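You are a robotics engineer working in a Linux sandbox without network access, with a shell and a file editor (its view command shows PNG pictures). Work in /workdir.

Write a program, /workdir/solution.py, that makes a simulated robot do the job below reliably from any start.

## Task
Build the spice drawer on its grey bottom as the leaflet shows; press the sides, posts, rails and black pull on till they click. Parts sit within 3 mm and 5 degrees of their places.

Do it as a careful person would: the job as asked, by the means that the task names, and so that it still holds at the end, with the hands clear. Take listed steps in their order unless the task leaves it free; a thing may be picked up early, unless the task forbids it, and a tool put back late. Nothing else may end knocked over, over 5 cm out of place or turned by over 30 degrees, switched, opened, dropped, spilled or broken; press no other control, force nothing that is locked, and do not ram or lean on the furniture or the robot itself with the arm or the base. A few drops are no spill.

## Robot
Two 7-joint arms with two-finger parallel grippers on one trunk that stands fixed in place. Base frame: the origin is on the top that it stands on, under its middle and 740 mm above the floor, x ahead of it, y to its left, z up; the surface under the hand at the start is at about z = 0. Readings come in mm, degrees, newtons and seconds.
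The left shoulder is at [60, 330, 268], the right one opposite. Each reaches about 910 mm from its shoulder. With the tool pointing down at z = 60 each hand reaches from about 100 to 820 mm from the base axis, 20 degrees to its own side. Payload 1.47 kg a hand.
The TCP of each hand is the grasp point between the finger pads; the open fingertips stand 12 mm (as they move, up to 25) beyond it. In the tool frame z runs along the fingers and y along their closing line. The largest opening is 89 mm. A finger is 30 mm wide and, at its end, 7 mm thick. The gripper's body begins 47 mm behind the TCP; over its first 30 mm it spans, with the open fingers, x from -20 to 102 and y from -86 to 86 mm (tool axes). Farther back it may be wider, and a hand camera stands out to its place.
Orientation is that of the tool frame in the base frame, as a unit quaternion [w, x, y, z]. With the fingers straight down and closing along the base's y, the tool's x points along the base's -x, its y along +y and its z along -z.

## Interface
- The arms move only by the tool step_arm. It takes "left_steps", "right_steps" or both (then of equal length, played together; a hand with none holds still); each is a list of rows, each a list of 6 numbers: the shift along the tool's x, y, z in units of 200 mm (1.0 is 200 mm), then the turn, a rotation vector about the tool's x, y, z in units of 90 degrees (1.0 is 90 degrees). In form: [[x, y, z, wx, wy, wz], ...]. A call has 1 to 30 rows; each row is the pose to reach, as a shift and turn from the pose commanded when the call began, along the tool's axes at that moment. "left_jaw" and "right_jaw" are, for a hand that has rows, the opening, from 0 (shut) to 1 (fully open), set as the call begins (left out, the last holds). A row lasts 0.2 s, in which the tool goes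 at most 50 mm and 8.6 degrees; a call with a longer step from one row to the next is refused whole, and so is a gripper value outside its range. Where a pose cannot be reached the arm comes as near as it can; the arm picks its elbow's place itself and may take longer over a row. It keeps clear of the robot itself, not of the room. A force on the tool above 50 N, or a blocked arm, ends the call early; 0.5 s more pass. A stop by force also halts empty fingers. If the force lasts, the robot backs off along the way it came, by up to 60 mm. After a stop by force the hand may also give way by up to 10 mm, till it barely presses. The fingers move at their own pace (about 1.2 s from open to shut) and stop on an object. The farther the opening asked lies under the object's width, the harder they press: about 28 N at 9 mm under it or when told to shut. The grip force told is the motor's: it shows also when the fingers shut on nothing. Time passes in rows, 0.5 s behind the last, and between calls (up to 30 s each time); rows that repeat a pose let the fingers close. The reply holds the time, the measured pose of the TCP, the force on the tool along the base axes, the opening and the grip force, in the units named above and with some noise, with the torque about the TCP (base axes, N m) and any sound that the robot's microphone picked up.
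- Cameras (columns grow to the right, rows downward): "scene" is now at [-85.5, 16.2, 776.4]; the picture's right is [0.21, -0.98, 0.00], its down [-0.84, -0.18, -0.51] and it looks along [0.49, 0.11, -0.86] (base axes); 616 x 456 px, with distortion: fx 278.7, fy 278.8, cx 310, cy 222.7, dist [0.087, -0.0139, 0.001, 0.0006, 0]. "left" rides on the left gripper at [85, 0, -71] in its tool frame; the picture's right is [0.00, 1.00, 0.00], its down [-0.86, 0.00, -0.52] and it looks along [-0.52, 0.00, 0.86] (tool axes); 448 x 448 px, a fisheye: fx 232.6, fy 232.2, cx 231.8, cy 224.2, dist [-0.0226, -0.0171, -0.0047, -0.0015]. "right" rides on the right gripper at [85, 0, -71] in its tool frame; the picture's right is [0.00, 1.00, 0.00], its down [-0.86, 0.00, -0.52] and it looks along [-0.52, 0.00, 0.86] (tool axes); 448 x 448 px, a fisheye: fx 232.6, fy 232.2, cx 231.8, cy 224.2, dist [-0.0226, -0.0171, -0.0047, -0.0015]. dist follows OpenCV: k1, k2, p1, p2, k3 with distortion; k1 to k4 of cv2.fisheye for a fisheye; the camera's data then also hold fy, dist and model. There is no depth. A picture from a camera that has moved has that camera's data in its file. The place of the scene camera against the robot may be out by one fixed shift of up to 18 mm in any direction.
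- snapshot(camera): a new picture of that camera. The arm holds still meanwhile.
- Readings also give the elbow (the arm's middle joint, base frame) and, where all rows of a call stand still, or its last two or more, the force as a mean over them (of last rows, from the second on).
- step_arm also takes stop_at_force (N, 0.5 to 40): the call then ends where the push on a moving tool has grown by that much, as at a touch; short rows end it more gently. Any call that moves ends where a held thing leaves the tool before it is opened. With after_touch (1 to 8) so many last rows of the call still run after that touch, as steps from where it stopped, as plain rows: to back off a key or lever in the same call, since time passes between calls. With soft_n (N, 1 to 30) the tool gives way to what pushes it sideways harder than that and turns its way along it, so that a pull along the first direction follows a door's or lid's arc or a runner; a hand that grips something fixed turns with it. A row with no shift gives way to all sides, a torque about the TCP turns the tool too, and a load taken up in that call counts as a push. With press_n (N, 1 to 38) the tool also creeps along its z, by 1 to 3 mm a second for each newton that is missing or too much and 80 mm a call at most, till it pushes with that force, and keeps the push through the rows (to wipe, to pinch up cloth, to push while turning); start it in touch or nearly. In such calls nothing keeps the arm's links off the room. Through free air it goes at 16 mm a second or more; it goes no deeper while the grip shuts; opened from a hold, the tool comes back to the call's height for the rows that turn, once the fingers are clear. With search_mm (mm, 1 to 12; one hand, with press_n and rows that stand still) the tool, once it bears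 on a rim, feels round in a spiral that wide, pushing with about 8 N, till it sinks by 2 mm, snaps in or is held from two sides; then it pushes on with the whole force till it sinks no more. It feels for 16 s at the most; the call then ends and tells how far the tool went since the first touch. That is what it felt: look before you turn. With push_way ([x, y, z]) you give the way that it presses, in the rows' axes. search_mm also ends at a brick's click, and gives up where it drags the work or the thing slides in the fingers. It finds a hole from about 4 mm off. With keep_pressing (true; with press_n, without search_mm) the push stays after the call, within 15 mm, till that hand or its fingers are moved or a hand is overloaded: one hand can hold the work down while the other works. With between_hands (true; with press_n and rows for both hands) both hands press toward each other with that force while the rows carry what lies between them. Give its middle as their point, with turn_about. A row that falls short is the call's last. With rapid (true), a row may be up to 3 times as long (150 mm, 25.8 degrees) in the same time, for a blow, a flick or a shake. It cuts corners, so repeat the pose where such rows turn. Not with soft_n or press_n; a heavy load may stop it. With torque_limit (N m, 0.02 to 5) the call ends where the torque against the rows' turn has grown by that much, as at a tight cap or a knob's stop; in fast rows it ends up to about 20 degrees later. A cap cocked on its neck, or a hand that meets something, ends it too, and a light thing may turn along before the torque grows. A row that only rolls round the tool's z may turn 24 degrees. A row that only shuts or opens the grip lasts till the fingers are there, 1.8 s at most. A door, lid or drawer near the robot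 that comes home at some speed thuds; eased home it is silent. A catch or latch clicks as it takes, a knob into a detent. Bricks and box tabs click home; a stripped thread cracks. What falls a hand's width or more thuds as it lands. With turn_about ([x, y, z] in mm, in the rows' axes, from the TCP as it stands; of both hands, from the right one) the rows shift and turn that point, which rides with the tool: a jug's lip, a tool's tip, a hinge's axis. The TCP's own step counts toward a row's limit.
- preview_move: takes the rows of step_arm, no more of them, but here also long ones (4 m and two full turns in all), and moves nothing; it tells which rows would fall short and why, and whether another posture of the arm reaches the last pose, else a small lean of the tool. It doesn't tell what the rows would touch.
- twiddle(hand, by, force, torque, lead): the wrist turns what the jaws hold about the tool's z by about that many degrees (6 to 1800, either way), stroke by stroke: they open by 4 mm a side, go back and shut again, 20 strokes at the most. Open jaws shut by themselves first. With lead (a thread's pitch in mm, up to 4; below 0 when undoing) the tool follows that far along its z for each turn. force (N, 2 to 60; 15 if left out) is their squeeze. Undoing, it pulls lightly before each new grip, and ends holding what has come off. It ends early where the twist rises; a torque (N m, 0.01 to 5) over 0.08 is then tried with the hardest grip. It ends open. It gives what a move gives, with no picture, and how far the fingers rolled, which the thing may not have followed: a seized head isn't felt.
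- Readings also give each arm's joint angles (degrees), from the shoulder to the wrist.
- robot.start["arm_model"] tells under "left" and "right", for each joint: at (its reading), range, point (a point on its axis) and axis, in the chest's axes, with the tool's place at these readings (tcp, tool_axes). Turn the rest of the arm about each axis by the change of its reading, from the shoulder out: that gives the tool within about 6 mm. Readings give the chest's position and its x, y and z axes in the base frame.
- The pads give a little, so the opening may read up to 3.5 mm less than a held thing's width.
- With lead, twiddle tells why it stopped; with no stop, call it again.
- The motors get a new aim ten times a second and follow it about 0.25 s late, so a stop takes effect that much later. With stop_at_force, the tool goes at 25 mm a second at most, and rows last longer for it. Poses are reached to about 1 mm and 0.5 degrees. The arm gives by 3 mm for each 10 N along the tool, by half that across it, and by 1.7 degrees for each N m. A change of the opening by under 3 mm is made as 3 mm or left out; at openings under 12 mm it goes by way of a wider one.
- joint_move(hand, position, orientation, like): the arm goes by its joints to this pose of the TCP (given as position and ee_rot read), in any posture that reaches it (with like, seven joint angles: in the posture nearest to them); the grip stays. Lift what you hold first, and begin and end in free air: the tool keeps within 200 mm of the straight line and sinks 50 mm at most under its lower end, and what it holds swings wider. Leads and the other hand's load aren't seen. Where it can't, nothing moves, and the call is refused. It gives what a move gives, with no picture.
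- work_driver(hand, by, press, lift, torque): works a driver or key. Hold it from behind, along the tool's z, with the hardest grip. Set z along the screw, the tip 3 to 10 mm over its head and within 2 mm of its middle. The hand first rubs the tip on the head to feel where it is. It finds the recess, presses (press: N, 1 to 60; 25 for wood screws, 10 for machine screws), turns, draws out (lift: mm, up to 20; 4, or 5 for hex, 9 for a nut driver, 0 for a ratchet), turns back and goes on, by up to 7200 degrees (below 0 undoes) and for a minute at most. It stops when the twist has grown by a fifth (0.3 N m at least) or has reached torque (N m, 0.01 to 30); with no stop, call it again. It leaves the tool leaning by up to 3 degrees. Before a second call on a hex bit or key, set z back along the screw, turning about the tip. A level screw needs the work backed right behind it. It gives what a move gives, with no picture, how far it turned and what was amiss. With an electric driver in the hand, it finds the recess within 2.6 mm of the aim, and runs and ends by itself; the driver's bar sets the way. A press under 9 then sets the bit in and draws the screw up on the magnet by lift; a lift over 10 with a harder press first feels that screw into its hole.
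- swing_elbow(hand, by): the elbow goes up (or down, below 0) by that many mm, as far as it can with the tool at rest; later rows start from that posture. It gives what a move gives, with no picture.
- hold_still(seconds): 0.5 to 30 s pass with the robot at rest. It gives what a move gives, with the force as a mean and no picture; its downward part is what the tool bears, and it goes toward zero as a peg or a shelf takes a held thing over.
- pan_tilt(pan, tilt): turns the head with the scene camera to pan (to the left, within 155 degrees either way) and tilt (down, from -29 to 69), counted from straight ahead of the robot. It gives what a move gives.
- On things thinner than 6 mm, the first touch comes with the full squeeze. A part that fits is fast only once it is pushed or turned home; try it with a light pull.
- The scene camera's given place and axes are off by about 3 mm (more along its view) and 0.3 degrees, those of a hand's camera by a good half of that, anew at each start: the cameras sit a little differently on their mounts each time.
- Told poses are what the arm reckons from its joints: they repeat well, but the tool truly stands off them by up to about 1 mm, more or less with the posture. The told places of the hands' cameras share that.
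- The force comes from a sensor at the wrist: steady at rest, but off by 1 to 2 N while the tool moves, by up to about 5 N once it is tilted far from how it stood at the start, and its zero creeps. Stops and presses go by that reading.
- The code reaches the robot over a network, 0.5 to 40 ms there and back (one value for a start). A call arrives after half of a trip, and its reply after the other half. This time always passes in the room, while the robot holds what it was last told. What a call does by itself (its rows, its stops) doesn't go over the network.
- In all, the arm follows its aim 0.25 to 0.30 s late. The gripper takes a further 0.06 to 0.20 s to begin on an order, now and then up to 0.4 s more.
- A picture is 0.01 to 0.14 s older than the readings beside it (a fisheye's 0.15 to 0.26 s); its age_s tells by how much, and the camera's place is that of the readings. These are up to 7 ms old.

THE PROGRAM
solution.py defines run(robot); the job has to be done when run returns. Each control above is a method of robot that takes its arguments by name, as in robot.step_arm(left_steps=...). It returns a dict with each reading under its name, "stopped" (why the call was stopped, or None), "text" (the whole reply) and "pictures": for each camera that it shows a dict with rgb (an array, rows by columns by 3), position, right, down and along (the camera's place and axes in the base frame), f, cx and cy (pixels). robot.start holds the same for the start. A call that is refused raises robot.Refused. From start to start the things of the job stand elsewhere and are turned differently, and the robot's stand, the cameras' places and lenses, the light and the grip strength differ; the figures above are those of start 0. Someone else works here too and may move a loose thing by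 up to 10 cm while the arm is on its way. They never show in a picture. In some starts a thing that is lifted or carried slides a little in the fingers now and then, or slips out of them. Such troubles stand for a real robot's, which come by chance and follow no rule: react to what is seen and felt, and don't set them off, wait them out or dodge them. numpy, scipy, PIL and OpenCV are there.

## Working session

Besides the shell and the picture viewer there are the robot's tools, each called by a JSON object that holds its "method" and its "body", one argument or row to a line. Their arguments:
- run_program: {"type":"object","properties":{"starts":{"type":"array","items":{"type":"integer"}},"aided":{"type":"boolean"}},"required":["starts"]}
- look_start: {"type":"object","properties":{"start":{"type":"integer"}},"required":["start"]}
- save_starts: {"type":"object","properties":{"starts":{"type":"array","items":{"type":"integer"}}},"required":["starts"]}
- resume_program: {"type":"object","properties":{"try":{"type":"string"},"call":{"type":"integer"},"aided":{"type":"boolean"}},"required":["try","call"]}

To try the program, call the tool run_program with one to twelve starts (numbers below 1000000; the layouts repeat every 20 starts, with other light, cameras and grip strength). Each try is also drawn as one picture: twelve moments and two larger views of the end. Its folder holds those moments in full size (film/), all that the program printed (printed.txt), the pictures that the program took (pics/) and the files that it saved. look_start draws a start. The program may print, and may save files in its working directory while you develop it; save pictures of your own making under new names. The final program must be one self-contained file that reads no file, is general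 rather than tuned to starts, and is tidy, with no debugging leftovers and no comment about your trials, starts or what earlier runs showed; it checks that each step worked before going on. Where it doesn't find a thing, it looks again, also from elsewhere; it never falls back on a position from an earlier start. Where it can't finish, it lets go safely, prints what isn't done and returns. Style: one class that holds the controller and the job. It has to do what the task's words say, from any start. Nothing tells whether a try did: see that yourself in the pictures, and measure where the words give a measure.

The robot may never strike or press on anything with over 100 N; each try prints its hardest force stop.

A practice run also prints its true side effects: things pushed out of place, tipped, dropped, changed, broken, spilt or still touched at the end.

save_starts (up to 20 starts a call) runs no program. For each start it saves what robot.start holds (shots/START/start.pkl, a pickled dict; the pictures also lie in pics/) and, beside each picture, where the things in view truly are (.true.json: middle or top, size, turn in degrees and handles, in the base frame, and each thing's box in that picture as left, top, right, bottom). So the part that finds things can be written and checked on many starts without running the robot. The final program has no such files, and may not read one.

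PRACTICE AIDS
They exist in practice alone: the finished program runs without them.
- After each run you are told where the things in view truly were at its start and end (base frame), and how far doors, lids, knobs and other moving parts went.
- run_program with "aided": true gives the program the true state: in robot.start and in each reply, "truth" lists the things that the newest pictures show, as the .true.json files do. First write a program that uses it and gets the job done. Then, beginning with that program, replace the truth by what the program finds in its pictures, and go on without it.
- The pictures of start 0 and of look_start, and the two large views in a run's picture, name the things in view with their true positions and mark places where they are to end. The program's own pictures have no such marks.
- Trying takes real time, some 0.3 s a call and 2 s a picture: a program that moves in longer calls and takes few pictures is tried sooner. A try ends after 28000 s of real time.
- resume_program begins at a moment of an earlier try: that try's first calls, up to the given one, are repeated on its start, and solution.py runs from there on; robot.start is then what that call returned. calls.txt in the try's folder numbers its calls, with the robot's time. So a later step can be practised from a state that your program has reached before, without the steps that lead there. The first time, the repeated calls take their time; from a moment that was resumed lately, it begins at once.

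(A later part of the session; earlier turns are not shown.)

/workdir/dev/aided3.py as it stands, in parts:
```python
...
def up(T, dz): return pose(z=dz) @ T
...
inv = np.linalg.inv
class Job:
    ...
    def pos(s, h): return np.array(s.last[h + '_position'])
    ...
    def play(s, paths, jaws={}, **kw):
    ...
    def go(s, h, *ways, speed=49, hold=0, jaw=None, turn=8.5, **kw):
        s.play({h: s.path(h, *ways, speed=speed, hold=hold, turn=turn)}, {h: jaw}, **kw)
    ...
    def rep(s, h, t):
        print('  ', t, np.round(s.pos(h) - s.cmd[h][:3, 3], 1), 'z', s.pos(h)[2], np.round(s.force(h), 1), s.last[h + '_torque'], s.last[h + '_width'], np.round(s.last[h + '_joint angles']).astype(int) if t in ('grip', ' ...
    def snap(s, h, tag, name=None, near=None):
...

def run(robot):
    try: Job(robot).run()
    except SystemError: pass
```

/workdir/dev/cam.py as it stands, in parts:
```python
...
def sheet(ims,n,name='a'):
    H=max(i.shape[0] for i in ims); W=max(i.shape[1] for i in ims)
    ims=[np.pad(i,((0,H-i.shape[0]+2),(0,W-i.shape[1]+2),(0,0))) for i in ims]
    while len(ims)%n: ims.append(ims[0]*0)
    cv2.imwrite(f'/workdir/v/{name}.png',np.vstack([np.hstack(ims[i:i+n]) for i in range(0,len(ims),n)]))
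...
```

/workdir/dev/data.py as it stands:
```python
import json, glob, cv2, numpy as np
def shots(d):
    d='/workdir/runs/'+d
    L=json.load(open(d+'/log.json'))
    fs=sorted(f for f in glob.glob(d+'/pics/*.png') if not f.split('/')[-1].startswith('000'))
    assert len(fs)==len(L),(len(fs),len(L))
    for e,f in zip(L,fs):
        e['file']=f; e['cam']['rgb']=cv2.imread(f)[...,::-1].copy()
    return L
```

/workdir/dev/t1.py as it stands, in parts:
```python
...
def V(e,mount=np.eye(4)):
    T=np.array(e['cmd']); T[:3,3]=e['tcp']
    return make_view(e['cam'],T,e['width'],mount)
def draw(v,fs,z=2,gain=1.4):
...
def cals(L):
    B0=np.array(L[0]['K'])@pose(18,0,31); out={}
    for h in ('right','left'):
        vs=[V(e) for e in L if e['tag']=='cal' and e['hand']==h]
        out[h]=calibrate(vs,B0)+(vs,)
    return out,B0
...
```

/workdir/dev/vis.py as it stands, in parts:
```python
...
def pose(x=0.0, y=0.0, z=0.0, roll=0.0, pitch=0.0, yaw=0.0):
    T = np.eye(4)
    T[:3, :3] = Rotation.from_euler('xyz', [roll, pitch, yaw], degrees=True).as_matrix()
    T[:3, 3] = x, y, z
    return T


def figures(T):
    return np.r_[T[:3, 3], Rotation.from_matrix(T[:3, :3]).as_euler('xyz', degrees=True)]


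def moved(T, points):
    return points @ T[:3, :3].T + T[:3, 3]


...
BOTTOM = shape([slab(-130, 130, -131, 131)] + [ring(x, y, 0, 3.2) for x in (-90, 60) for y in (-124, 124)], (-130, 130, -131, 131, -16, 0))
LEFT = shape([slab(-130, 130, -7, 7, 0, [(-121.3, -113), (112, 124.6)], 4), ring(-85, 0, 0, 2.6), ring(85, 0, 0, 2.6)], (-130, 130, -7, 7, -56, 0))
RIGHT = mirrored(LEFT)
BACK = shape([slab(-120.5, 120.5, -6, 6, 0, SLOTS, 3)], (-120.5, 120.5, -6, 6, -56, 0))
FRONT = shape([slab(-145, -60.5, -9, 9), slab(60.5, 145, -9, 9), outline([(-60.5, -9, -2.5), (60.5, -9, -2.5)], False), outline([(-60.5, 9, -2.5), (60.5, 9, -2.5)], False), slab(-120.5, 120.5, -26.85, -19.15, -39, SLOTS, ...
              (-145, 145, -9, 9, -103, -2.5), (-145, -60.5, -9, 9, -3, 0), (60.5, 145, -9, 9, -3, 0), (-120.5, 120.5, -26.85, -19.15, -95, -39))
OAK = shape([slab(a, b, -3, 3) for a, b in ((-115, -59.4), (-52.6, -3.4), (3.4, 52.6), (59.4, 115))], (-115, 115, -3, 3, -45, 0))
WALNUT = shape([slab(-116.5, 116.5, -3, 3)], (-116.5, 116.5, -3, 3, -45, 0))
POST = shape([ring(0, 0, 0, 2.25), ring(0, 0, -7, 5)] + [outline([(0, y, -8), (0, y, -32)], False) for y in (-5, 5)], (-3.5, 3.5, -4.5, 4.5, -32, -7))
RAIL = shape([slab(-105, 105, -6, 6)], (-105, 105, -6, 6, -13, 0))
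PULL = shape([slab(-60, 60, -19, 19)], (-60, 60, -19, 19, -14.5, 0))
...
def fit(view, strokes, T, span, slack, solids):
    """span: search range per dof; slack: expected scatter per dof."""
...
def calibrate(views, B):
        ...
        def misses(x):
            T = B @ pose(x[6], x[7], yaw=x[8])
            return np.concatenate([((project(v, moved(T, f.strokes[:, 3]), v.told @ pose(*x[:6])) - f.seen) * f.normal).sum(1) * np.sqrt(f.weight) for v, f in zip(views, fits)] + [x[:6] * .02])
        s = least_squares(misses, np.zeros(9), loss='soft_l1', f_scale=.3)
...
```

View /workdir/v/a.png

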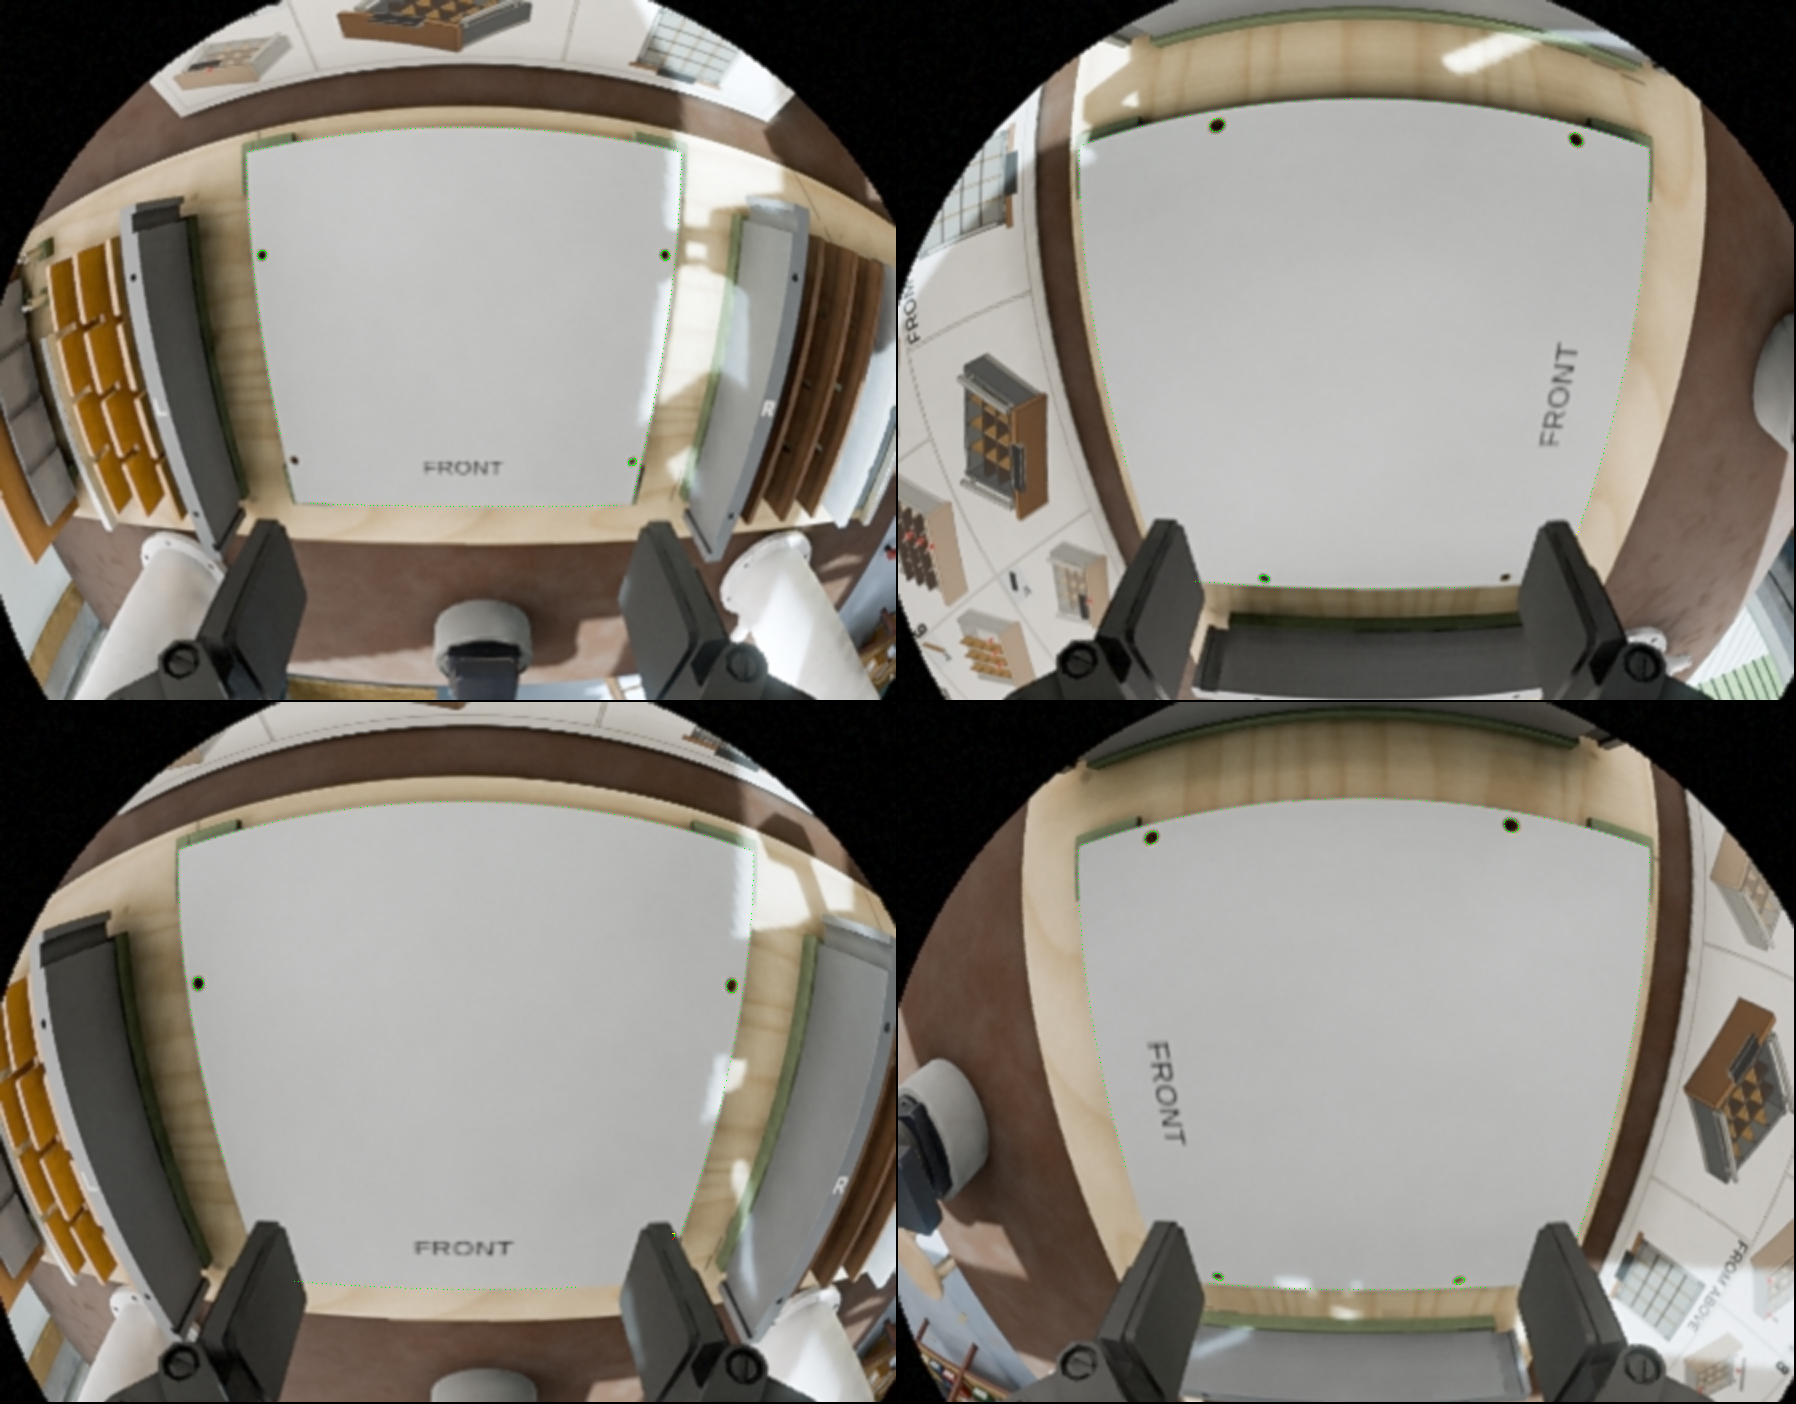

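```bash
cd /workdir/dev; sed -i 's/+ \[x\[:6\] \* .02\])/+ [x[:6] * [.1, .1, .1, 1.5, 1.5, 1.5]])/' vis.py; cat > t2.py <<'EOF'
from t1 import *
import sys
PARTS=[('L',LEFT,pose(0,190,83),pose(0,124,56)),('R',RIGHT,pose(0,-190,83),pose(0,-124,56)),('back',BACK,pose(0,-352,71),pose(118.3,0,56,yaw=-90)),('front',FRONT,pose(0,438,122),pose(-140,0,95,yaw=90))]
PARTS+=[('oak',OAK,pose(0,a,60),pose(-.3,b,45)) for a,b in ((232,-58.5),(272,0),(312,58.5))]
PARTS+=[('wal',WALNUT,pose(0,a,60),pose(b,0,45,yaw=-90)) for a,b in ((-232,55.7),(-272,-.3),(-312,-56.3))]
PARTS+=[('post',POST,pose(x,y,59),pose(a,b,88)) for x,y,a,b in ((90,365,-85,124),(135,365,85,124),(50,-405,-85,-124),(105,-405,85,-124))]
PARTS+=[('rail',RAIL,pose(-50,-452,40),pose(0,-124,94)),('rail',RAIL,pose(-50,363,40),pose(0,124,94)),('pull',PULL,pose(-70,-404,39.3),pose(-147,0,95,yaw=-90))]
if __name__=='__main__':
  ims={}
  for d in sys.argv[1:]:
    L=shots(d); out,B0=cals(L); K=np.array(L[0]['K'])
    for h,(m,B,fs,s,vs) in out.items(): print(h,figures(m),figures(inv(B0)@B),np.median(np.abs(s.fun)))
    for i,e in enumerate(L):
        if e['tag'] not in('rack','hover','done'): continue
        v=V(e,out[e['hand']][0]); k=e['part']; n,S,src,dst=PARTS[k]
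        sol=[(B0@p[3],p[1].boxes) for p in PARTS[:k]]+[(K@p[2],p[1].boxes) for p in PARTS[k+1:]]
        T=np.array(e['near']); sol.append((T,S.boxes))
        if e['tag']=='rack': f=fit(v,S.strokes,T,(5,3,0,0,0,1),(3,2,.7,0,0,.7),sol)
        elif e['tag']=='hover': f=fit(v,S.strokes,T,(3,0,2,0,2,0),(2,.3,1,0,1,.3),sol)
        else: f=fit(v,S.strokes,T,(2,2,0,0,0,0),(2,2,2,0,1,.5),sol)
        print(i,e['hand'][0],n.ljust(5),e['tag'].ljust(5),f.q,'%.2f'%f.score,f.count,f.sigma[[0,1,2,4,5]],end='')
        fs=[f]
        if e['tag']!='rack':
            st=np.concatenate([BOTTOM.strokes]+[moved(p[3],p[1].strokes) for p in PARTS[:k]])
            g=fit(v,st,B0,(3,3,0,0,0,.5),(2,2,.7,.1,.1,.5),sol); fs.append(g)
            print('  | D',g.q,'%.2f'%g.score,g.count,g.sigma[[0,1,2,5]],end='')
        print()
        ims.setdefault(e['tag'],[]).append(draw(v,fs,2))
  for t in ims:
    cam.sheet([ims[t][i] for i in (0,2,3,4)],2,t+'1')
    if len(ims[t])>15: cam.sheet([ims[t][i] for i in (7,10,14,-1)],2,t+'2')
EOF
time python3 t2.py 011_start13;  python3 t2.py 011_start12
```

```text
right [ 0.09  0.45  2.58 -0.18  0.01  0.06] [1.62 0.38 0.   0.   0.   0.2 ] 0.16370227189776232
left [ 0.61 -0.02 -1.95 -0.05 -0.11 -0.09] [-0.59 -0.15  0.    0.    0.   -0.06] 0.12046195242617368
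9 l L     rack  [-1.18  0.06 -0.65  0.    0.   -0.08] 0.96 78 [0.1  0.05 0.17 0.   0.03]
10 l L     hover [-0.93 -0.28  0.35  0.   -0.18 -0.16] 0.82 43 [0.07 0.06 0.48 0.33 0.04]  | D [-1.29 -0.07 -0.2   0.   -0.01  0.06] 0.94 25 [0.21 0.97 0.47 0.19]
11 l L     done  [-0.91 -0.25 -0.26  0.   -0.03 -0.16] 0.94 78 [0.15 0.05 0.33 0.21 0.03]  | D [-0.96 -0.39 -0.14 -0.02 -0.01  0.08] 0.93 68 [0.11 0.42 0.27 0.09]
12 r R     rack  [ 0.68 -0.69 -1.6   0.    0.    0.19] 0.87 78 [0.13 0.05 0.18 0.   0.04]
13 r R     hover [ 1.24 -0.06  0.57  0.    0.84  0.16] 0.76 40 [0.08 0.07 0.55 0.36 0.06]  | D [ 0.64  0.    0.03 -0.   -0.    0.17] 0.98 7 [0.45 2.   0.7  0.31]
14 r R     done  [ 0.69  0.27  0.58  0.   -0.77  0.13] 0.83 78 [0.19 0.06 0.35 0.23 0.04]  | D [ 0.78  0.32 -0.76  0.   -0.03  0.38] 0.77 60 [0.14 0.6  0.28 0.12]
15 r back  rack  [ 1.68 -0.21  0.15  0.    0.    0.1 ] 0.83 62 [0.19 0.06 0.29 0.   0.05]
16 r back  hover [ 0.44 -0.33 -0.66  0.    0.26  0.36] 0.79 33 [0.18 0.07 0.23 0.31 0.06]  | D [ 1.05 -0.99  0.02  0.   -0.01  0.23] 0.65 40 [0.5  0.4  0.51 0.2 ]
17 r back  done  [ 0.97  0.33 -0.3   0.   -0.03  0.2 ] 0.91 62 [0.14 0.05 0.29 0.2  0.05]  | D [ 1.35 -0.8   0.17  0.    0.02  0.09] 0.71 90 [0.09 0.14 0.19 0.06]
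18 l front rack  [-0.79 -0.8  -0.3   0.    0.   -0.11] 0.86 130 [0.14 0.04 0.21 0.   0.03]
19 l front hover [-0.45  0.5  -0.38  0.   -0.14  0.02] 0.90 66 [0.12 0.05 0.23 0.16 0.04]  | D [-0.6  -0.49  0.19 -0.   -0.02 -0.02] 0.86 116 [0.19 0.09 0.21 0.06]
20 l front done  [ 0.84 -1.01  3.19  0.   -1.04  0.84] 0.50 130 [0.35 0.06 0.45 0.24 0.04]  | D [-0.25 -0.56 -0.16 -0.01 -0.04 -0.01] 0.87 128 [0.19 0.08 0.2  0.06]
21 l oak   rack  [-0.05 -0.47  0.19  0.    0.   -0.01] 0.90 52 [0.24 0.06 0.41 0.   0.05]
22 l oak   hover [-0.65  0.07  0.69  0.    0.29 -0.16] 0.55 39 [0.23 0.07 0.57 0.45 0.06]  | D [-0.94 -0.72  0.12  0.07 -0.06 -0.1 ] 0.87 138 [0.08 0.06 0.09 0.04]
right [ 1.46  0.84  1.75 -0.09 -0.08 -0.07] [ 0.44 -0.31  0.    0.    0.   -0.02] 0.13308776393283347
left [ 1.08 -0.34  3.44 -0.31 -0.26 -0.09] [-0.35 -0.92  0.    0.    0.   -0.17] 0.13539776679709903
9 l L     rack  [-0.09 -0.94  0.36  0.    0.   -0.24] 0.93 78 [0.11 0.05 0.18 0.   0.04]
10 l L     hover [-0.06  0.11 -0.18  0.    0.21  0.14] 0.17 41 [0.2  0.12 0.74 0.45 0.15]  | D [-0.12 -0.56 -0.02 -0.   -0.   -0.04] 0.96 25 [0.21 1.   0.46 0.18]
11 l L     done  [-0.42 -1.03  0.44  0.   -0.28 -0.1 ] 0.92 78 [0.17 0.05 0.31 0.21 0.03]  | D [-0.32 -0.7  -0.43  0.02  0.   -0.03] 0.94 67 [0.12 0.43 0.24 0.09]
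12 r R     rack  [-0.5  -0.56 -0.14  0.    0.    0.09] 0.85 78 [0.11 0.06 0.18 0.   0.04]
13 r R     hover [-0.95  0.33  1.03  0.   -0.63 -0.31] 0.27 41 [0.12 0.1  0.68 0.43 0.08]  | D [ 0.24 -0.    0.01  0.   -0.   -0.04] 0.99 7 [0.45 2.   0.7  0.3 ]
14 r R     done  [ 0.14 -0.44  1.59  0.   -0.92 -0.02] 0.82 78 [0.17 0.06 0.51 0.29 0.04]  | D [-0.03  0.36 -0.32  0.04 -0.01  0.06] 0.92 60 [0.14 0.57 0.26 0.12]
15 r back  rack  [ 0.36 -0.07  0.26  0.    0.   -0.08] 0.92 62 [0.14 0.05 0.24 0.   0.04]
16 r back  hover [-0.76  0.34 -0.46  0.    0.49  0.07] 0.80 38 [0.21 0.05 0.29 0.32 0.05]  | D [-0.16 -1.07 -0.52 -0.    0.    0.2 ] 0.88 40 [0.42 0.29 0.45 0.16]
17 r back  done  [-0.01 -0.08 -0.04  0.    0.06  0.04] 0.94 62 [0.15 0.05 0.29 0.27 0.04]  | D [ 0.56 -0.14  0.28  0.04 -0.04 -0.13] 0.83 90 [0.08 0.12 0.16 0.05]
18 l front rack  [ 0.65 -1.45  0.26  0.    0.   -0.23] 0.89 120 [0.14 0.04 0.23 0.   0.03]
19 l front hover [ 0.1  -0.1  -1.41  0.   -0.   -0.06] 0.76 62 [0.15 0.07 0.41 0.23 0.05]  | D [-0.49 -0.69 -0.73  0.02  0.03 -0.06] 0.91 88 [0.31 0.13 0.32 0.07]
20 l front done  [-0.03 -1.66  0.98  0.   -0.08  0.07] 0.24 122 [0.35 0.1  0.71 0.32 0.08]  | D [ 0.05  0.04 -1.06  0.02  0.07 -0.07] 0.86 120 [0.27 0.11 0.27 0.06]
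21 l oak   rack  [ 0.66 -0.99  0.3   0.    0.   -0.2 ] 0.89 52 [0.21 0.06 0.36 0.   0.05]
22 l oak   hover [ 0.4  -0.7  -0.44  0.    0.92 -0.22] 0.82 37 [0.26 0.06 0.41 0.33 0.05]  | D [-0.27 -0.75  0.51  0.16  0.04 -0.08] 0.90 131 [0.07 0.06 0.09 0.04]
23 l oak   done  [ 1.65 -0.62  1.66  0.   -0.53 -0.22] 0.89 46 [0.37 0.06 0.87 0.62 0.05]  | D [ 0.32 -0.74  0.65  0.02  0.06 -0.21] 0.85 143 [0.07 0.07 0.09 0.04]
24 l oak   rack  [ 0.94 -0.87  0.29  0.    0.   -0.2 ] 0.87 52 [0.26 0.06 0.41 0.   0.05]
25 l oak   hover [ 0.81 -0.14 -0.41  0.    0.72 -0.2 ] 0.86 32 [0.12 0.07 0.22 0.17 0.05]  | D [ 0.26 -0.61  0.29  0.06  0.06 -0.15] 0.87 189 [0.06 0.05 0.06 0.03]
26 l oak   done  [ 1.35  0.12  1.2   0.   -0.19 -0.33] 0.94 46 [0.4  0.06 0.87 0.57 0.05]  | D [ 0.54 -0.59  0.22 -0.05  0.11 -0.16] 0.85 208 [0.06 0.05 0.06 0.03]
27 l oak   rack  [ 0.86 -1.13  0.14  0.    0.   -0.23] 0.90 52 [0.19 0.05 0.31 0.   0.05]
28 l oak   hover [ 1.08 -0.15  0.44  0.    0.28 -0.3 ] 0.87 30 [0.24 0.07 0.39 0.31 0.05]  | D [ 0.3  -0.4  -0.05  0.01  0.16 -0.17] 0.86 217 [0.07 0.04 0.06 0.03]
29 l oak   done  [ 1.48 -0.1   0.41  0.   -0.41 -0.26] 0.87 46 [0.37 0.07 0.87 0.61 0.06]  | D [ 0.24 -0.6   0.15  0.03  0.08 -0.22] 0.83 219 [0.07 0.05 0.07 0.03]
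30 r wal   rack  [ 0.45 -0.45 -0.05  0.    0.   -0.04] 0.82 50 [0.25 0.07 0.45 0.   0.05]
31 r wal   hover [ 0.27 -0.16  0.07  0.    0.25  0.02] 0.78 29 [0.15 0.09 0.83 0.71 0.07]  | D [ 0.69  0.19  0.45  0.14 -0.01  0.03] 0.75 240 [0.07 0.07 0.08 0.03]
32 r wal   done  [ 0.26 -0.84 -1.67  0.   -0.48 -0.1 ] 0.92 50 [0.27 0.06 1.22 0.62 0.05]  | D [ 0.41 -0.77  0.79  0.19  0.04  0.08] 0.72 268 [0.08 0.07 0.09 0.03]
33 r wal   rack  [0.27 0.05 0.09 0.   0.   0.  ] 0.83 50 [0.25 0.07 0.44 0.   0.05]
34 r wal   hover [ 0.36 -0.03 -0.03  0.    0.28 -0.02] 0.81 29 [0.15 0.09 0.82 0.7  0.07]  | D [ 0.54 -0.62  0.5   0.21  0.09  0.1 ] 0.64 320 [0.08 0.06 0.07 0.03]
35 r wal   done  [ 2.09 -1.39 -0.71  0.    0.18 -0.03] 0.90 50 [0.29 0.06 1.21 0.64 0.05]  | D [ 0.48 -0.86  0.11  0.17 -0.2   0.22] 0.66 332 [0.07 0.06 0.07 0.03]
36 r wal   rack  [ 0.37 -0.45 -0.23  0.    0.    0.03] 0.75 50 [0.25 0.08 0.46 0.   0.06]
37 r wal   hover [-0.04 -0.07  0.11  0.    0.16 -0.05] 0.75 29 [0.16 0.1  0.84 0.73 0.07]  | D [-0.84 -0.54  0.46  0.04 -0.45  0.06] 0.70 333 [0.07 0.07 0.08 0.04]
38 r wal   done  [0.31 1.62 1.29 0.   0.66 0.31] 0.57 50 [0.29 0.08 1.38 0.72 0.07]  | D [ 0.34  0.11  0.17  0.07 -0.22  0.22] 0.65 354 [0.07 0.06 0.07 0.03]
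39 l post  rack  [ 1.35 -0.99 -0.05  0.    0.   -0.  ] 0.77 22 [0.54 0.1  0.66 0.   0.7 ]
40 l post  hover [ 1.58 -0.11 -0.78  0.    0.13  0.  ] 0.55 22 [1.04 0.11 0.56 0.94 0.3 ]  | D [-2.65 -0.95  0.41  0.    0.06 -0.29] 0.45 232 [0.11 0.08 0.13 0.05]
41 l post  done  [ 1.27 -0.51  0.03  0.   -0.2   0.  ] 0.67 22 [1.03 0.12 1.42 0.98 0.5 ]  | D [-2.33 -0.91  0.07  0.02 -0.07 -0.09] 0.60 328 [0.1  0.08 0.16 0.04]
42 l post  rack  [ 0.99 -1.11  0.03  0.    0.    0.  ] 0.79 22 [0.43 0.12 0.68 0.   0.7 ]
43 l post  hover [-1.71 -0.44  0.48  0.    0.13  0.  ] 0.46 22 [0.86 0.1  0.72 0.91 0.3 ]  | D [ 0.13  0.12  1.04  0.03  0.25 -0.29] 0.77 267 [0.09 0.12 0.11 0.04]
44 l post  done  [ 1.14 -0.03 -1.14  0.    0.13  0.01] 0.70 22 [0.87 0.15 1.63 0.95 0.5 ]  | D [-0.05  0.3   1.07  0.14  0.39 -0.19] 0.76 447 [0.1  0.09 0.12 0.03]
45 r post  rack  [ 0.05 -1.2  -0.01  0.    0.   -0.01] 0.65 22 [0.44 0.15 0.68 0.   0.7 ]
46 r post  hover [ 2.04  0.03 -0.68  0.    0.13  0.  ] 0.61 22 [0.83 0.09 0.73 0.83 0.3 ]  | D [-1.54 -0.55 -0.18  0.05 -0.01  0.04] 0.72 236 [0.08 0.08 0.11 0.04]
47 r post  done  [ 0.01 -0.37 -0.21  0.   -0.21 -0.  ] 0.65 22 [0.87 0.14 1.62 0.94 0.5 ]  | D [-1.41 -0.11  0.34 -0.03 -0.03  0.09] 0.69 411 [0.07 0.09 0.12 0.03]
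48 r post  rack  [ 1.72 -0.12  0.01  0.    0.    0.  ] 0.76 22 [0.41 0.11 0.68 0.   0.7 ]
49 r post  hover [ 1.68 -0.14 -0.75  0.   -0.16  0.  ] 0.54 22 [0.83 0.1  0.74 0.88 0.3 ]  | D [ 0.76 -0.65  1.18 -0.02  0.13  0.16] 0.84 269 [0.09 0.12 0.12 0.04]
50 r post  done  [ 1.66 -0.05 -0.83  0.   -0.04  0.01] 0.72 22 [0.84 0.13 1.59 0.96 0.5 ]  | D [ 0.51 -0.55  1.04 -0.19  0.29  0.12] 0.76 444 [0.1  0.1  0.12 0.04]
51 r rail  rack  [-0.36 -0.14  0.1   0.    0.   -0.07] 0.91 46 [0.18 0.06 0.36 0.   0.06]
52 r rail  hover [ 1.19 -0.36 -1.51  0.    1.74 -0.02] 0.86 38 [0.17 0.05 0.52 0.41 0.04]  | D [-0.56 -0.86  0.61 -0.09  0.06  0.11] 0.78 344 [0.1  0.11 0.11 0.03]
53 r rail  done  [ 0.07  0.1   2.79  0.   -0.29 -0.14] 0.95 32 [0.24 0.09 1.22 0.85 0.08]  | D [-1.14 -0.78  0.42 -0.22  0.2   0.22] 0.75 486 [0.08 0.09 0.12 0.03]
54 l rail  rack  [ 0.29 -0.69  0.3   0.    0.   -0.17] 0.88 46 [0.19 0.07 0.33 0.   0.07]
55 l rail  hover [ 0.19 -0.5   0.38  0.    0.37  0.18] 0.44 36 [0.56 0.07 0.79 0.86 0.1 ]  | D [-1.28 -0.14  0.49  0.08  0.1  -0.03] 0.77 282 [0.11 0.13 0.14 0.04]
56 l rail  done  [-0.1  -0.83  3.29  0.   -0.57 -0.12] 0.93 28 [0.31 0.11 1.37 0.89 0.1 ]  | D [-1.48 -0.38  0.04  0.11 -0.01  0.06] 0.69 481 [0.09 0.11 0.15 0.04]
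57 r pull  rack  [ 1.43  1.19 -0.03  0.    0.   -0.  ] 0.80 32 [0.17 0.1  0.29 0.   0.16]
58 r pull  hover [-0.82  0.17 -0.27  0.    0.23  0.2 ] 0.88 28 [0.14 0.06 0.16 0.14 0.09]  | D [-1.29 -0.57  0.5  -0.03 -0.17 -0.02] 0.80 333 [0.13 0.1  0.12 0.04]Traceback (most recent call last):
  File "/workdir/dev/t2.py", line 30, in <module>
    cam.sheet([ims[t][i] for i in (0,2,3,4)],2,t+'1')
               ~~~~~~^^^
IndexError: list index out of range

real	0m1.272s
user	0m1.350s
sys	0m0.116s
```

View /workdir/v/hover1.png

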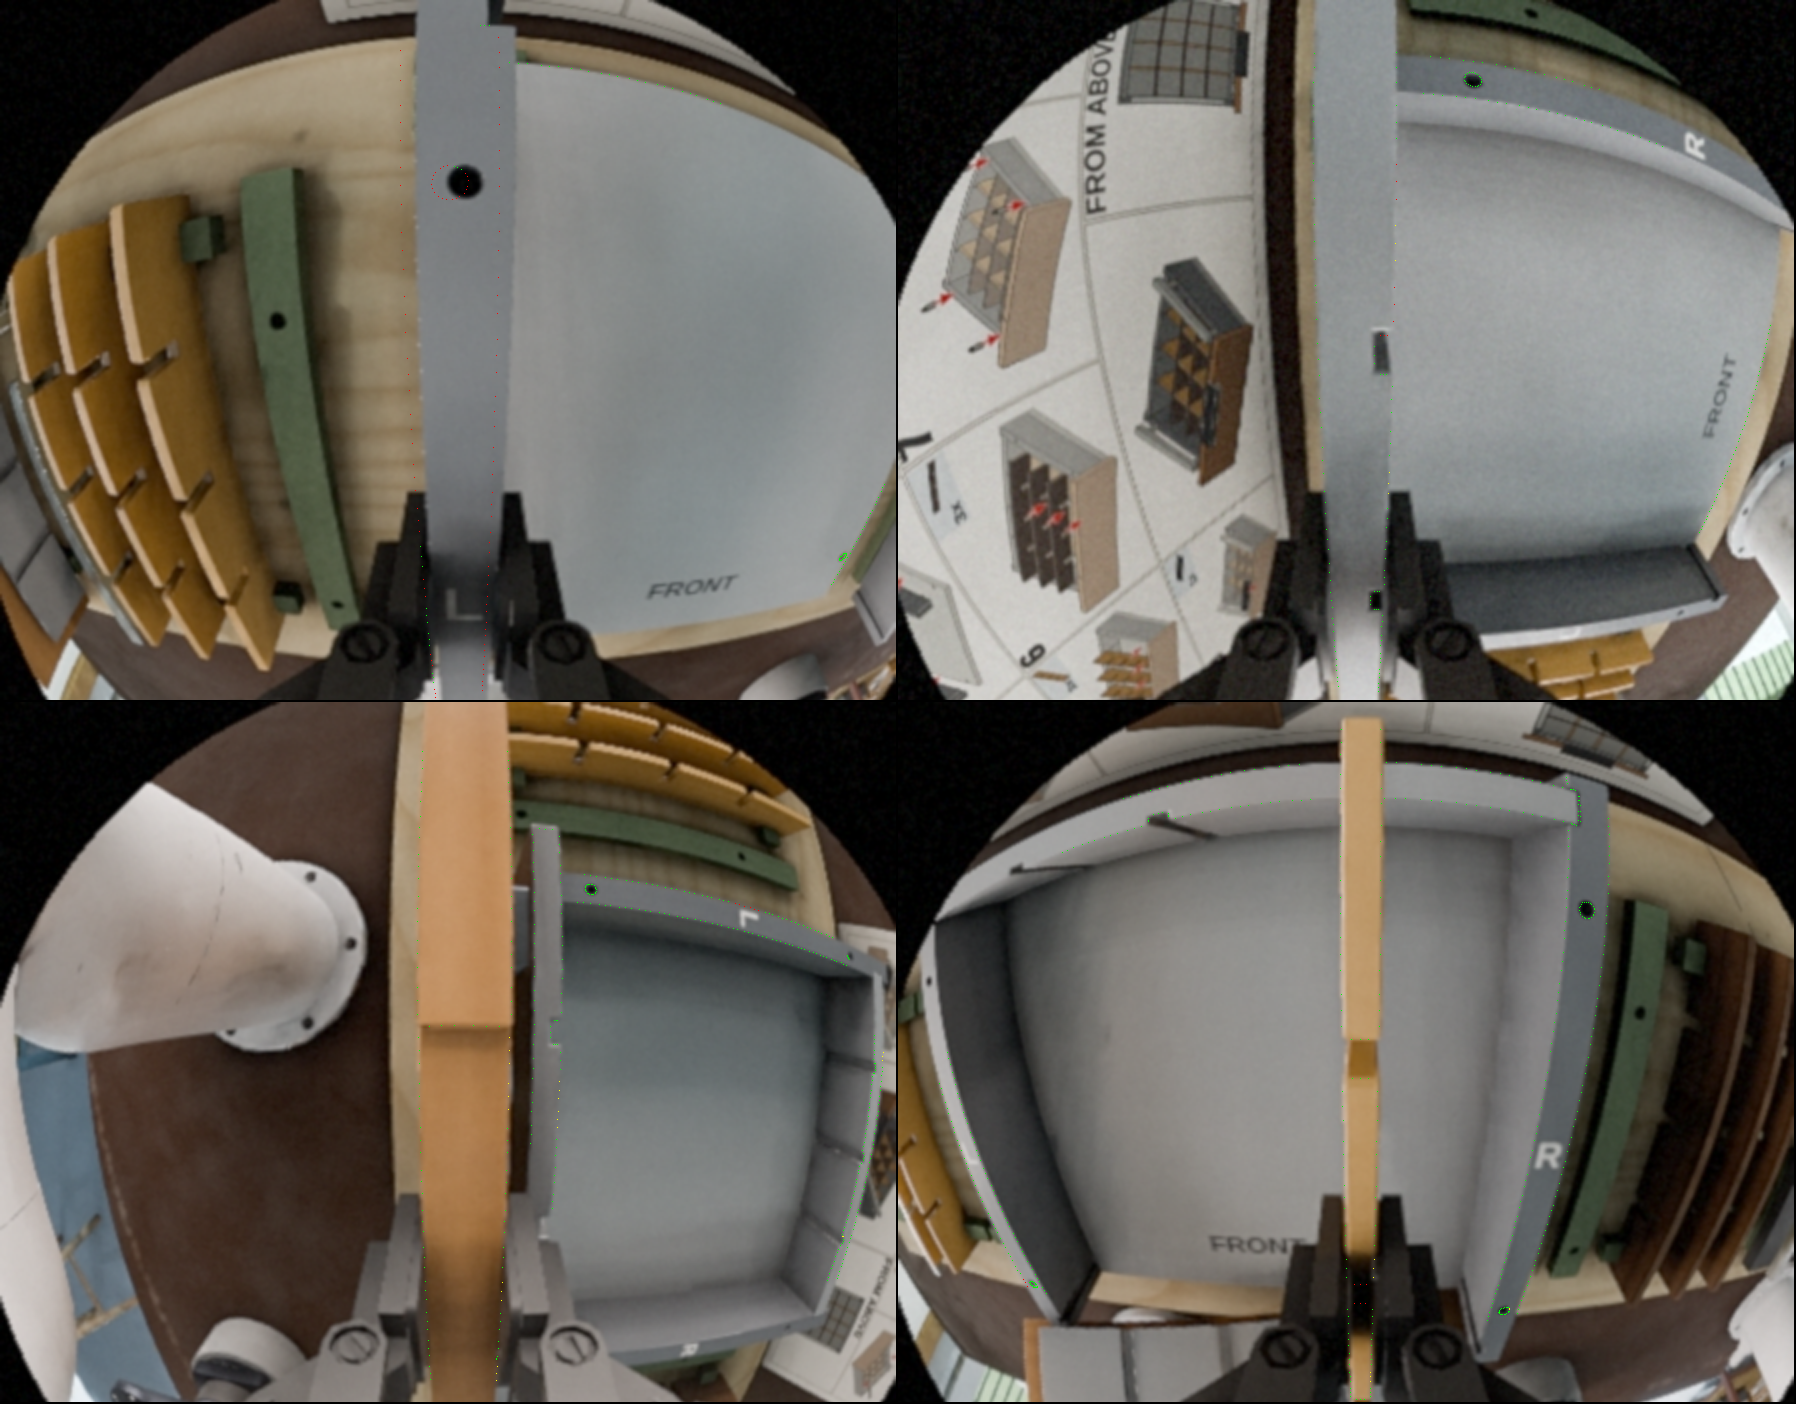

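```bash
cd /workdir/dev; sed -n 40,62p ../runs/011_start13/calls.txt | tr '\n' ';'; python3 - <<'EOF'
from data import *
L=shots('011_start13')
for i in (15,16,17,18,19): print(i,L[i]['tag'],L[i]['file'][-14:],L[i]['t'],np.round(np.array(L[i]['cmd'])[:3,3],2),L[i]['tcp'])
e=L[16]
src=open('aided3.py').read().split('def run(robot)')[0]
open('../solution.py','w').write(src+'''
def run(robot):
    s = Job(robot); h = 'right'; s.log = []; s.part = 2
    s.K = np.array(%r); s.B = s.K @ pose(18, 0, 31)
    H = s.cmd[h] = np.array(%r)
    if 'right_position' not in s.last: s.go(h, H)
    Q = up(H, -71); dst = s.B @ pose(118.3, 0, 56, -90)
    def p(): return np.round(s.pos(h) - Q[:3, 3], 1)
    for ax in (0, 1):
        out = []
        for v in (.3, .6, .9, 1.2, .9, .6, .3, 0, -.3, -.6, -.9, 0):
            d = [0, 0, 0]; d[ax] = v
            s.play({h: [pose(*d) @ H]}); out.append((v, *p()[:2].tolist()))
        print('axis', ax, out)
    s.go(h, H @ pose(-20, 0, 0), hold=1)
    s.snap(h, 'hover', 'back', dst)
    A = pose(-8, 6, 0) @ Q
    s.go(h, up(A, 62), hold=1); s.rep(h, 'free')
    for d in (58, 57, 56, 55, 54, 54, 54, 54, 53, 53, 53, 53, 54, 55, 56, 57):
        s.play({h: [up(A, d)] * 2}); s.rep(h, 'd %%d' %% d)
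    s.go(h, H @ pose(-20, 0, 0), hold=1)
    print(s.snap(h, 'hover', 'back', dst))
    s.go(h, up(A, 62), hold=1)
    for d in (58, 56, 55, 54):
        s.play({h: [up(A, d)] * 2}); s.rep(h, 'd %%d' %% d)
    for k in range(3):
        s.play({h: [pose(math.cos(a), math.sin(a)) @ up(A, 54) for a in np.arange(8) * np.pi / 4] + [up(A, 54)] * 2}); s.rep(h, 'circle')
    for d in (55, 56, 57):
        s.play({h: [up(A, d)] * 2}); s.rep(h, 'd %%d' %% d)
    A = pose(-8, 0, 0) @ Q
    for d in (58, 56, 55, 54, 53, 52, 53, 54, 55, 56, 57):
        s.play({h: [up(A, d)] * 2}); s.rep(h, 'both %%d' %% d)
    s.go(h, H @ pose(-20, 0, 0), hold=1)
    print(s.snap(h, 'hover', 'back', dst))
'''%(e['K'],e['cmd']))
EOF
```

```text
40 52.1 s snapshot;41 55.4 s step_arm;42 55.4 s snapshot;43 56.7 s step_arm;44 58.1 s step_arm;45 60.9 s step_arm;46 60.9 s snapshot;47 62.9 s step_arm;48 63.6 s step_arm;49 65.0 s step_arm;50 66.4 s step_arm;51 67.7 s step_arm;52 69.1 s step_arm;53 69.9 s step_arm;54 71.0 s step_arm;55 72.6 s step_arm;56 72.6 s snapshot;57 75.0 s step_arm;58 75.0 s snapshot;59 76.4 s step_arm;60 77.5 s step_arm;61 81.9 s step_arm;62 81.9 s snapshot;15 rack /070_right.png 75.0 [ 305. -332.  141.] [304.9, -331.9, 141.2]
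16 hover /075_right.png 81.9 [440.9  20.1 157.7] [440.9, 20.3, 157.7]
17 done /083_right.png 90.7 [440.9  20.1 166.7] [441.0, 20.1, 166.6]
18 rack s/086_left.png 93.7 [305. 458. 190.] [305.2, 458.0, 190.0]
19 hover s/091_left.png 100.9 [183.   20.3 194.7] [182.6, 21.0, 194.2]
```

{"method": "resume_program", "body": {
  "try": "011_start13",
  "call": 61,
  "aided": true
}}

```text
start 13: the program ran to its end; ended at 146 s after 69 calls; force stops 0; side effects: spice back is still touched; picture: runs/012_start13/film.png
truly, at the start (base frame, mm): drawer back middle [305.0, -332.0, 43.0], turned 0.0 degrees; oak drawer front middle [305.0, 449.0, 71.0], turned -180.0 degrees; oak divider middle [305.0, 252.0, 38.0], turned 0.0 degrees; oak divider middle [305.0, 292.0, 38.0], turned 0.0 degrees; oak divider middle [305.0, 332.0, 38.0], turned 0.0 degrees; walnut divider middle [305.0, -212.0, 38.0], turned 0.0 degrees; walnut divider middle [305.0, -252.0, 38.0], turned 0.0 degrees; walnut divider middle [305.0, -292.0, 38.0], turned 0.0 degrees; left drawer side middle [305.0, 210.0, 50.0], turned -90.0 degrees; right drawer side middle [305.0, -170.0, 50.0], turned -90.0 degrees; rail post middle [395.0, 385.0, 39.0], turned -90.0 degrees; rail post middle [440.0, 385.0, 39.0], turned -90.0 degrees; rail post middle [355.0, -385.0, 39.0], turned -90.0 degrees; rail post middle [410.0, -385.0, 39.0], turned -90.0 degrees; gallery rail middle [255.0, 383.0, 34.0], turned -90.0 degrees; gallery rail middle [255.0, -432.0, 34.0], turned -90.0 degrees
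truly, at the end (base frame, mm): drawer back middle [440.0, 38.0, 130.0], turned -90.0 degrees; oak drawer front middle [305.0, 449.0, 71.0], turned -180.0 degrees; oak divider middle [305.0, 252.0, 38.0], turned 0.0 degrees; oak divider middle [305.0, 292.0, 38.0], turned 0.0 degrees; oak divider middle [305.0, 332.0, 38.0], turned 0.0 degrees; walnut divider middle [305.0, -212.0, 38.0], turned 0.0 degrees; walnut divider middle [305.0, -252.0, 38.0], turned 0.0 degrees; walnut divider middle [305.0, -292.0, 38.0], turned 0.0 degrees; left drawer side middle [323.0, 144.0, 54.0], turned -90.0 degrees; right drawer side middle [323.0, -104.0, 54.0], turned -90.0 degrees; rail post middle [395.0, 385.0, 39.0], turned -90.0 degrees; rail post middle [440.0, 385.0, 39.0], turned -90.0 degrees; rail post middle [355.0, -385.0, 39.0], turned -90.0 degrees; rail post middle [410.0, -385.0, 39.0], turned -90.0 degrees; gallery rail middle [255.0, 383.0, 34.0], turned -90.0 degrees; gallery rail middle [255.0, -432.0, 34.0], turned -90.0 degrees
0.4  0.7  2.1] [0.3, 0.02, 0.02] 12.0 
   d 53 [0.8 0.1 1. ] z 140.7 [-0.4  0.9  1.9] [0.3, 0.02, 0.03] 12.0 
   d 53 [0.8 0.1 0.9] z 140.6 [-0.5  1.1  1.8] [0.32, 0.01, 0.03] 12.0 
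   d 53 [ 0.8 -0.   0.9] z 140.6 [-0.5  1.2  1.8] [0.32, 0.03, 0.03] 12.0 
   d 54 [0.5 0.1 0.3] z 141.0 [0.  0.1 1.1] [0.23, 0.01, -0.01] 12.0 
   d 55 [ 0.2  0.1 -0.1] z 141.6 [-0.4  0.2 -0.7] [0.03, -0.01, 0.02] 12.0 
   d 56 [ 0.2 -0.  -0.1] z 142.6 [ 0.   0.2 -1.2] [-0.04, 0.01, 0.0] 12.0 
   d 57 [ 0.3 -0.2 -0.1] z 143.6 [-0.1  0.3 -1.3] [-0.05, -0.01, 0.0] 12.0 
   truth hover [-1.3 19. ] 72.0 -90.0 1
{'name': 'drawer back', 'centre': [440.0, 39.0, 129.0], 'size': [241.0, 12.0, 56.0], 'yaw': -90.0, 'tilt': 1, 'foot_top_z': [100.0, 159.0]}
   d 58 [ 0.4 -0.1  0.1] z 144.8 [-0.1  0.1 -1. ] [0.0, -0.01, 0.01] 12.0 
   d 56 [ 0.4 -0.1  0.2] z 142.9 [-0.1  0.1 -1. ] [-0.02, -0.02, 0.0] 12.0 
   d 55 [ 0.3 -0.  -0.2] z 141.5 [-0.2  0.2 -0.4] [0.07, -0.03, -0.01] 12.0 
   d 54 [ 0.3 -0.   0.7] z 141.4 [-0.1 -0.4  0.1] [0.07, 0.01, 0.01] 12.0 
   circle [0.3 0.5 0.3] z 141.0 [-0.2 -0.3  0. ] [0.08, 0.0, 0.01] 12.0 
   circle [0.4 0.2 0.1] z 140.8 [ 0.1 -0.1 -0.3] [0.07, 0.0, -0.01] 12.0 
   circle [ 0.8 -0.2 -0.1] z 140.6 [-0.1  0.  -0.3] [0.01, -0.01, 0.0] 12.0 
   d 55 [ 0.4 -0.2 -0.3] z 141.4 [ 0.   0.2 -1.1] [-0.03, 0.02, 0.0] 12.0 
   d 56 [ 0.2 -0.4 -0.1] z 142.6 [-0.3  0.1 -1.2] [-0.02, -0.03, 0.0] 12.0 
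   d 57 [-0.  -0.3  0. ] z 143.7 [-0.1  0.2 -1.1] [-0.03, -0.01, 0.0] 12.0 
   both 58 [0.4 0.1 0.1] z 144.8 [-0.2 -0.2 -0.5] [-0.16, -0.01, 0.0] 12.0 
   both 56 [0.3 0.3 1.1] z 143.8 [-0.1  1.8  2.1] [-0.37, -0.03, 0.02] 12.0 
   both 55 [0.2 0.3 1.2] z 142.9 [0.  1.4 3.5] [-0.31, 0.0, 0.01] 12.0 
   both 54 [0.2 0.3 2.2] z 142.9 [-0.8  0.6  5.2] [-0.34, 0.01, 0.0] 12.0 
   both 53 [0.3 0.3 3.2] z 142.9 [-1.3 -0.6  7.1] [-0.27, 0.09, 0.02] 12.0 
   both 52 [0.3 0.3 4.2] z 142.9 [-2.3 -1.2  9.4] [-0.34, 0.08, 0.0] 12.0 
   both 53 [0.3 0.3 3.2] z 142.9 [-1.5 -0.6  7.2] [-0.28, 0.06, 0.01] 12.0 
   both 54 [0.3 0.3 2.2] z 142.9 [-0.7  0.5  5.3] [-0.3, 0.04, 0.0] 12.0 
   both 55 [0.3 0.3 1.2] z 142.9 [0.1 1.2 3.1] [-0.26, 0.0, 0.01] 12.0 
   both 56 [ 0.1 -0.2  0.2] z 142.9 [-0.2  0.5  0.7] [-0.22, -0.04, 0.02] 12.0 
   both 57 [-0.  -0.4 -0.2] z 143.5 [-0.1  0.1 -1.1] [-0.06, -0.01, 0.0] 12.0 
   truth hover [-1.3 18. ] 71.0 -90.0 0
{'name': 'drawer back', 'centre': [440.0, 38.0, 130.0], 'size': [241.0, 12.0, 56.0], 'yaw': -90.0, 'tilt': 0, 'foot_top_z': [101.0, 158.0]}
```

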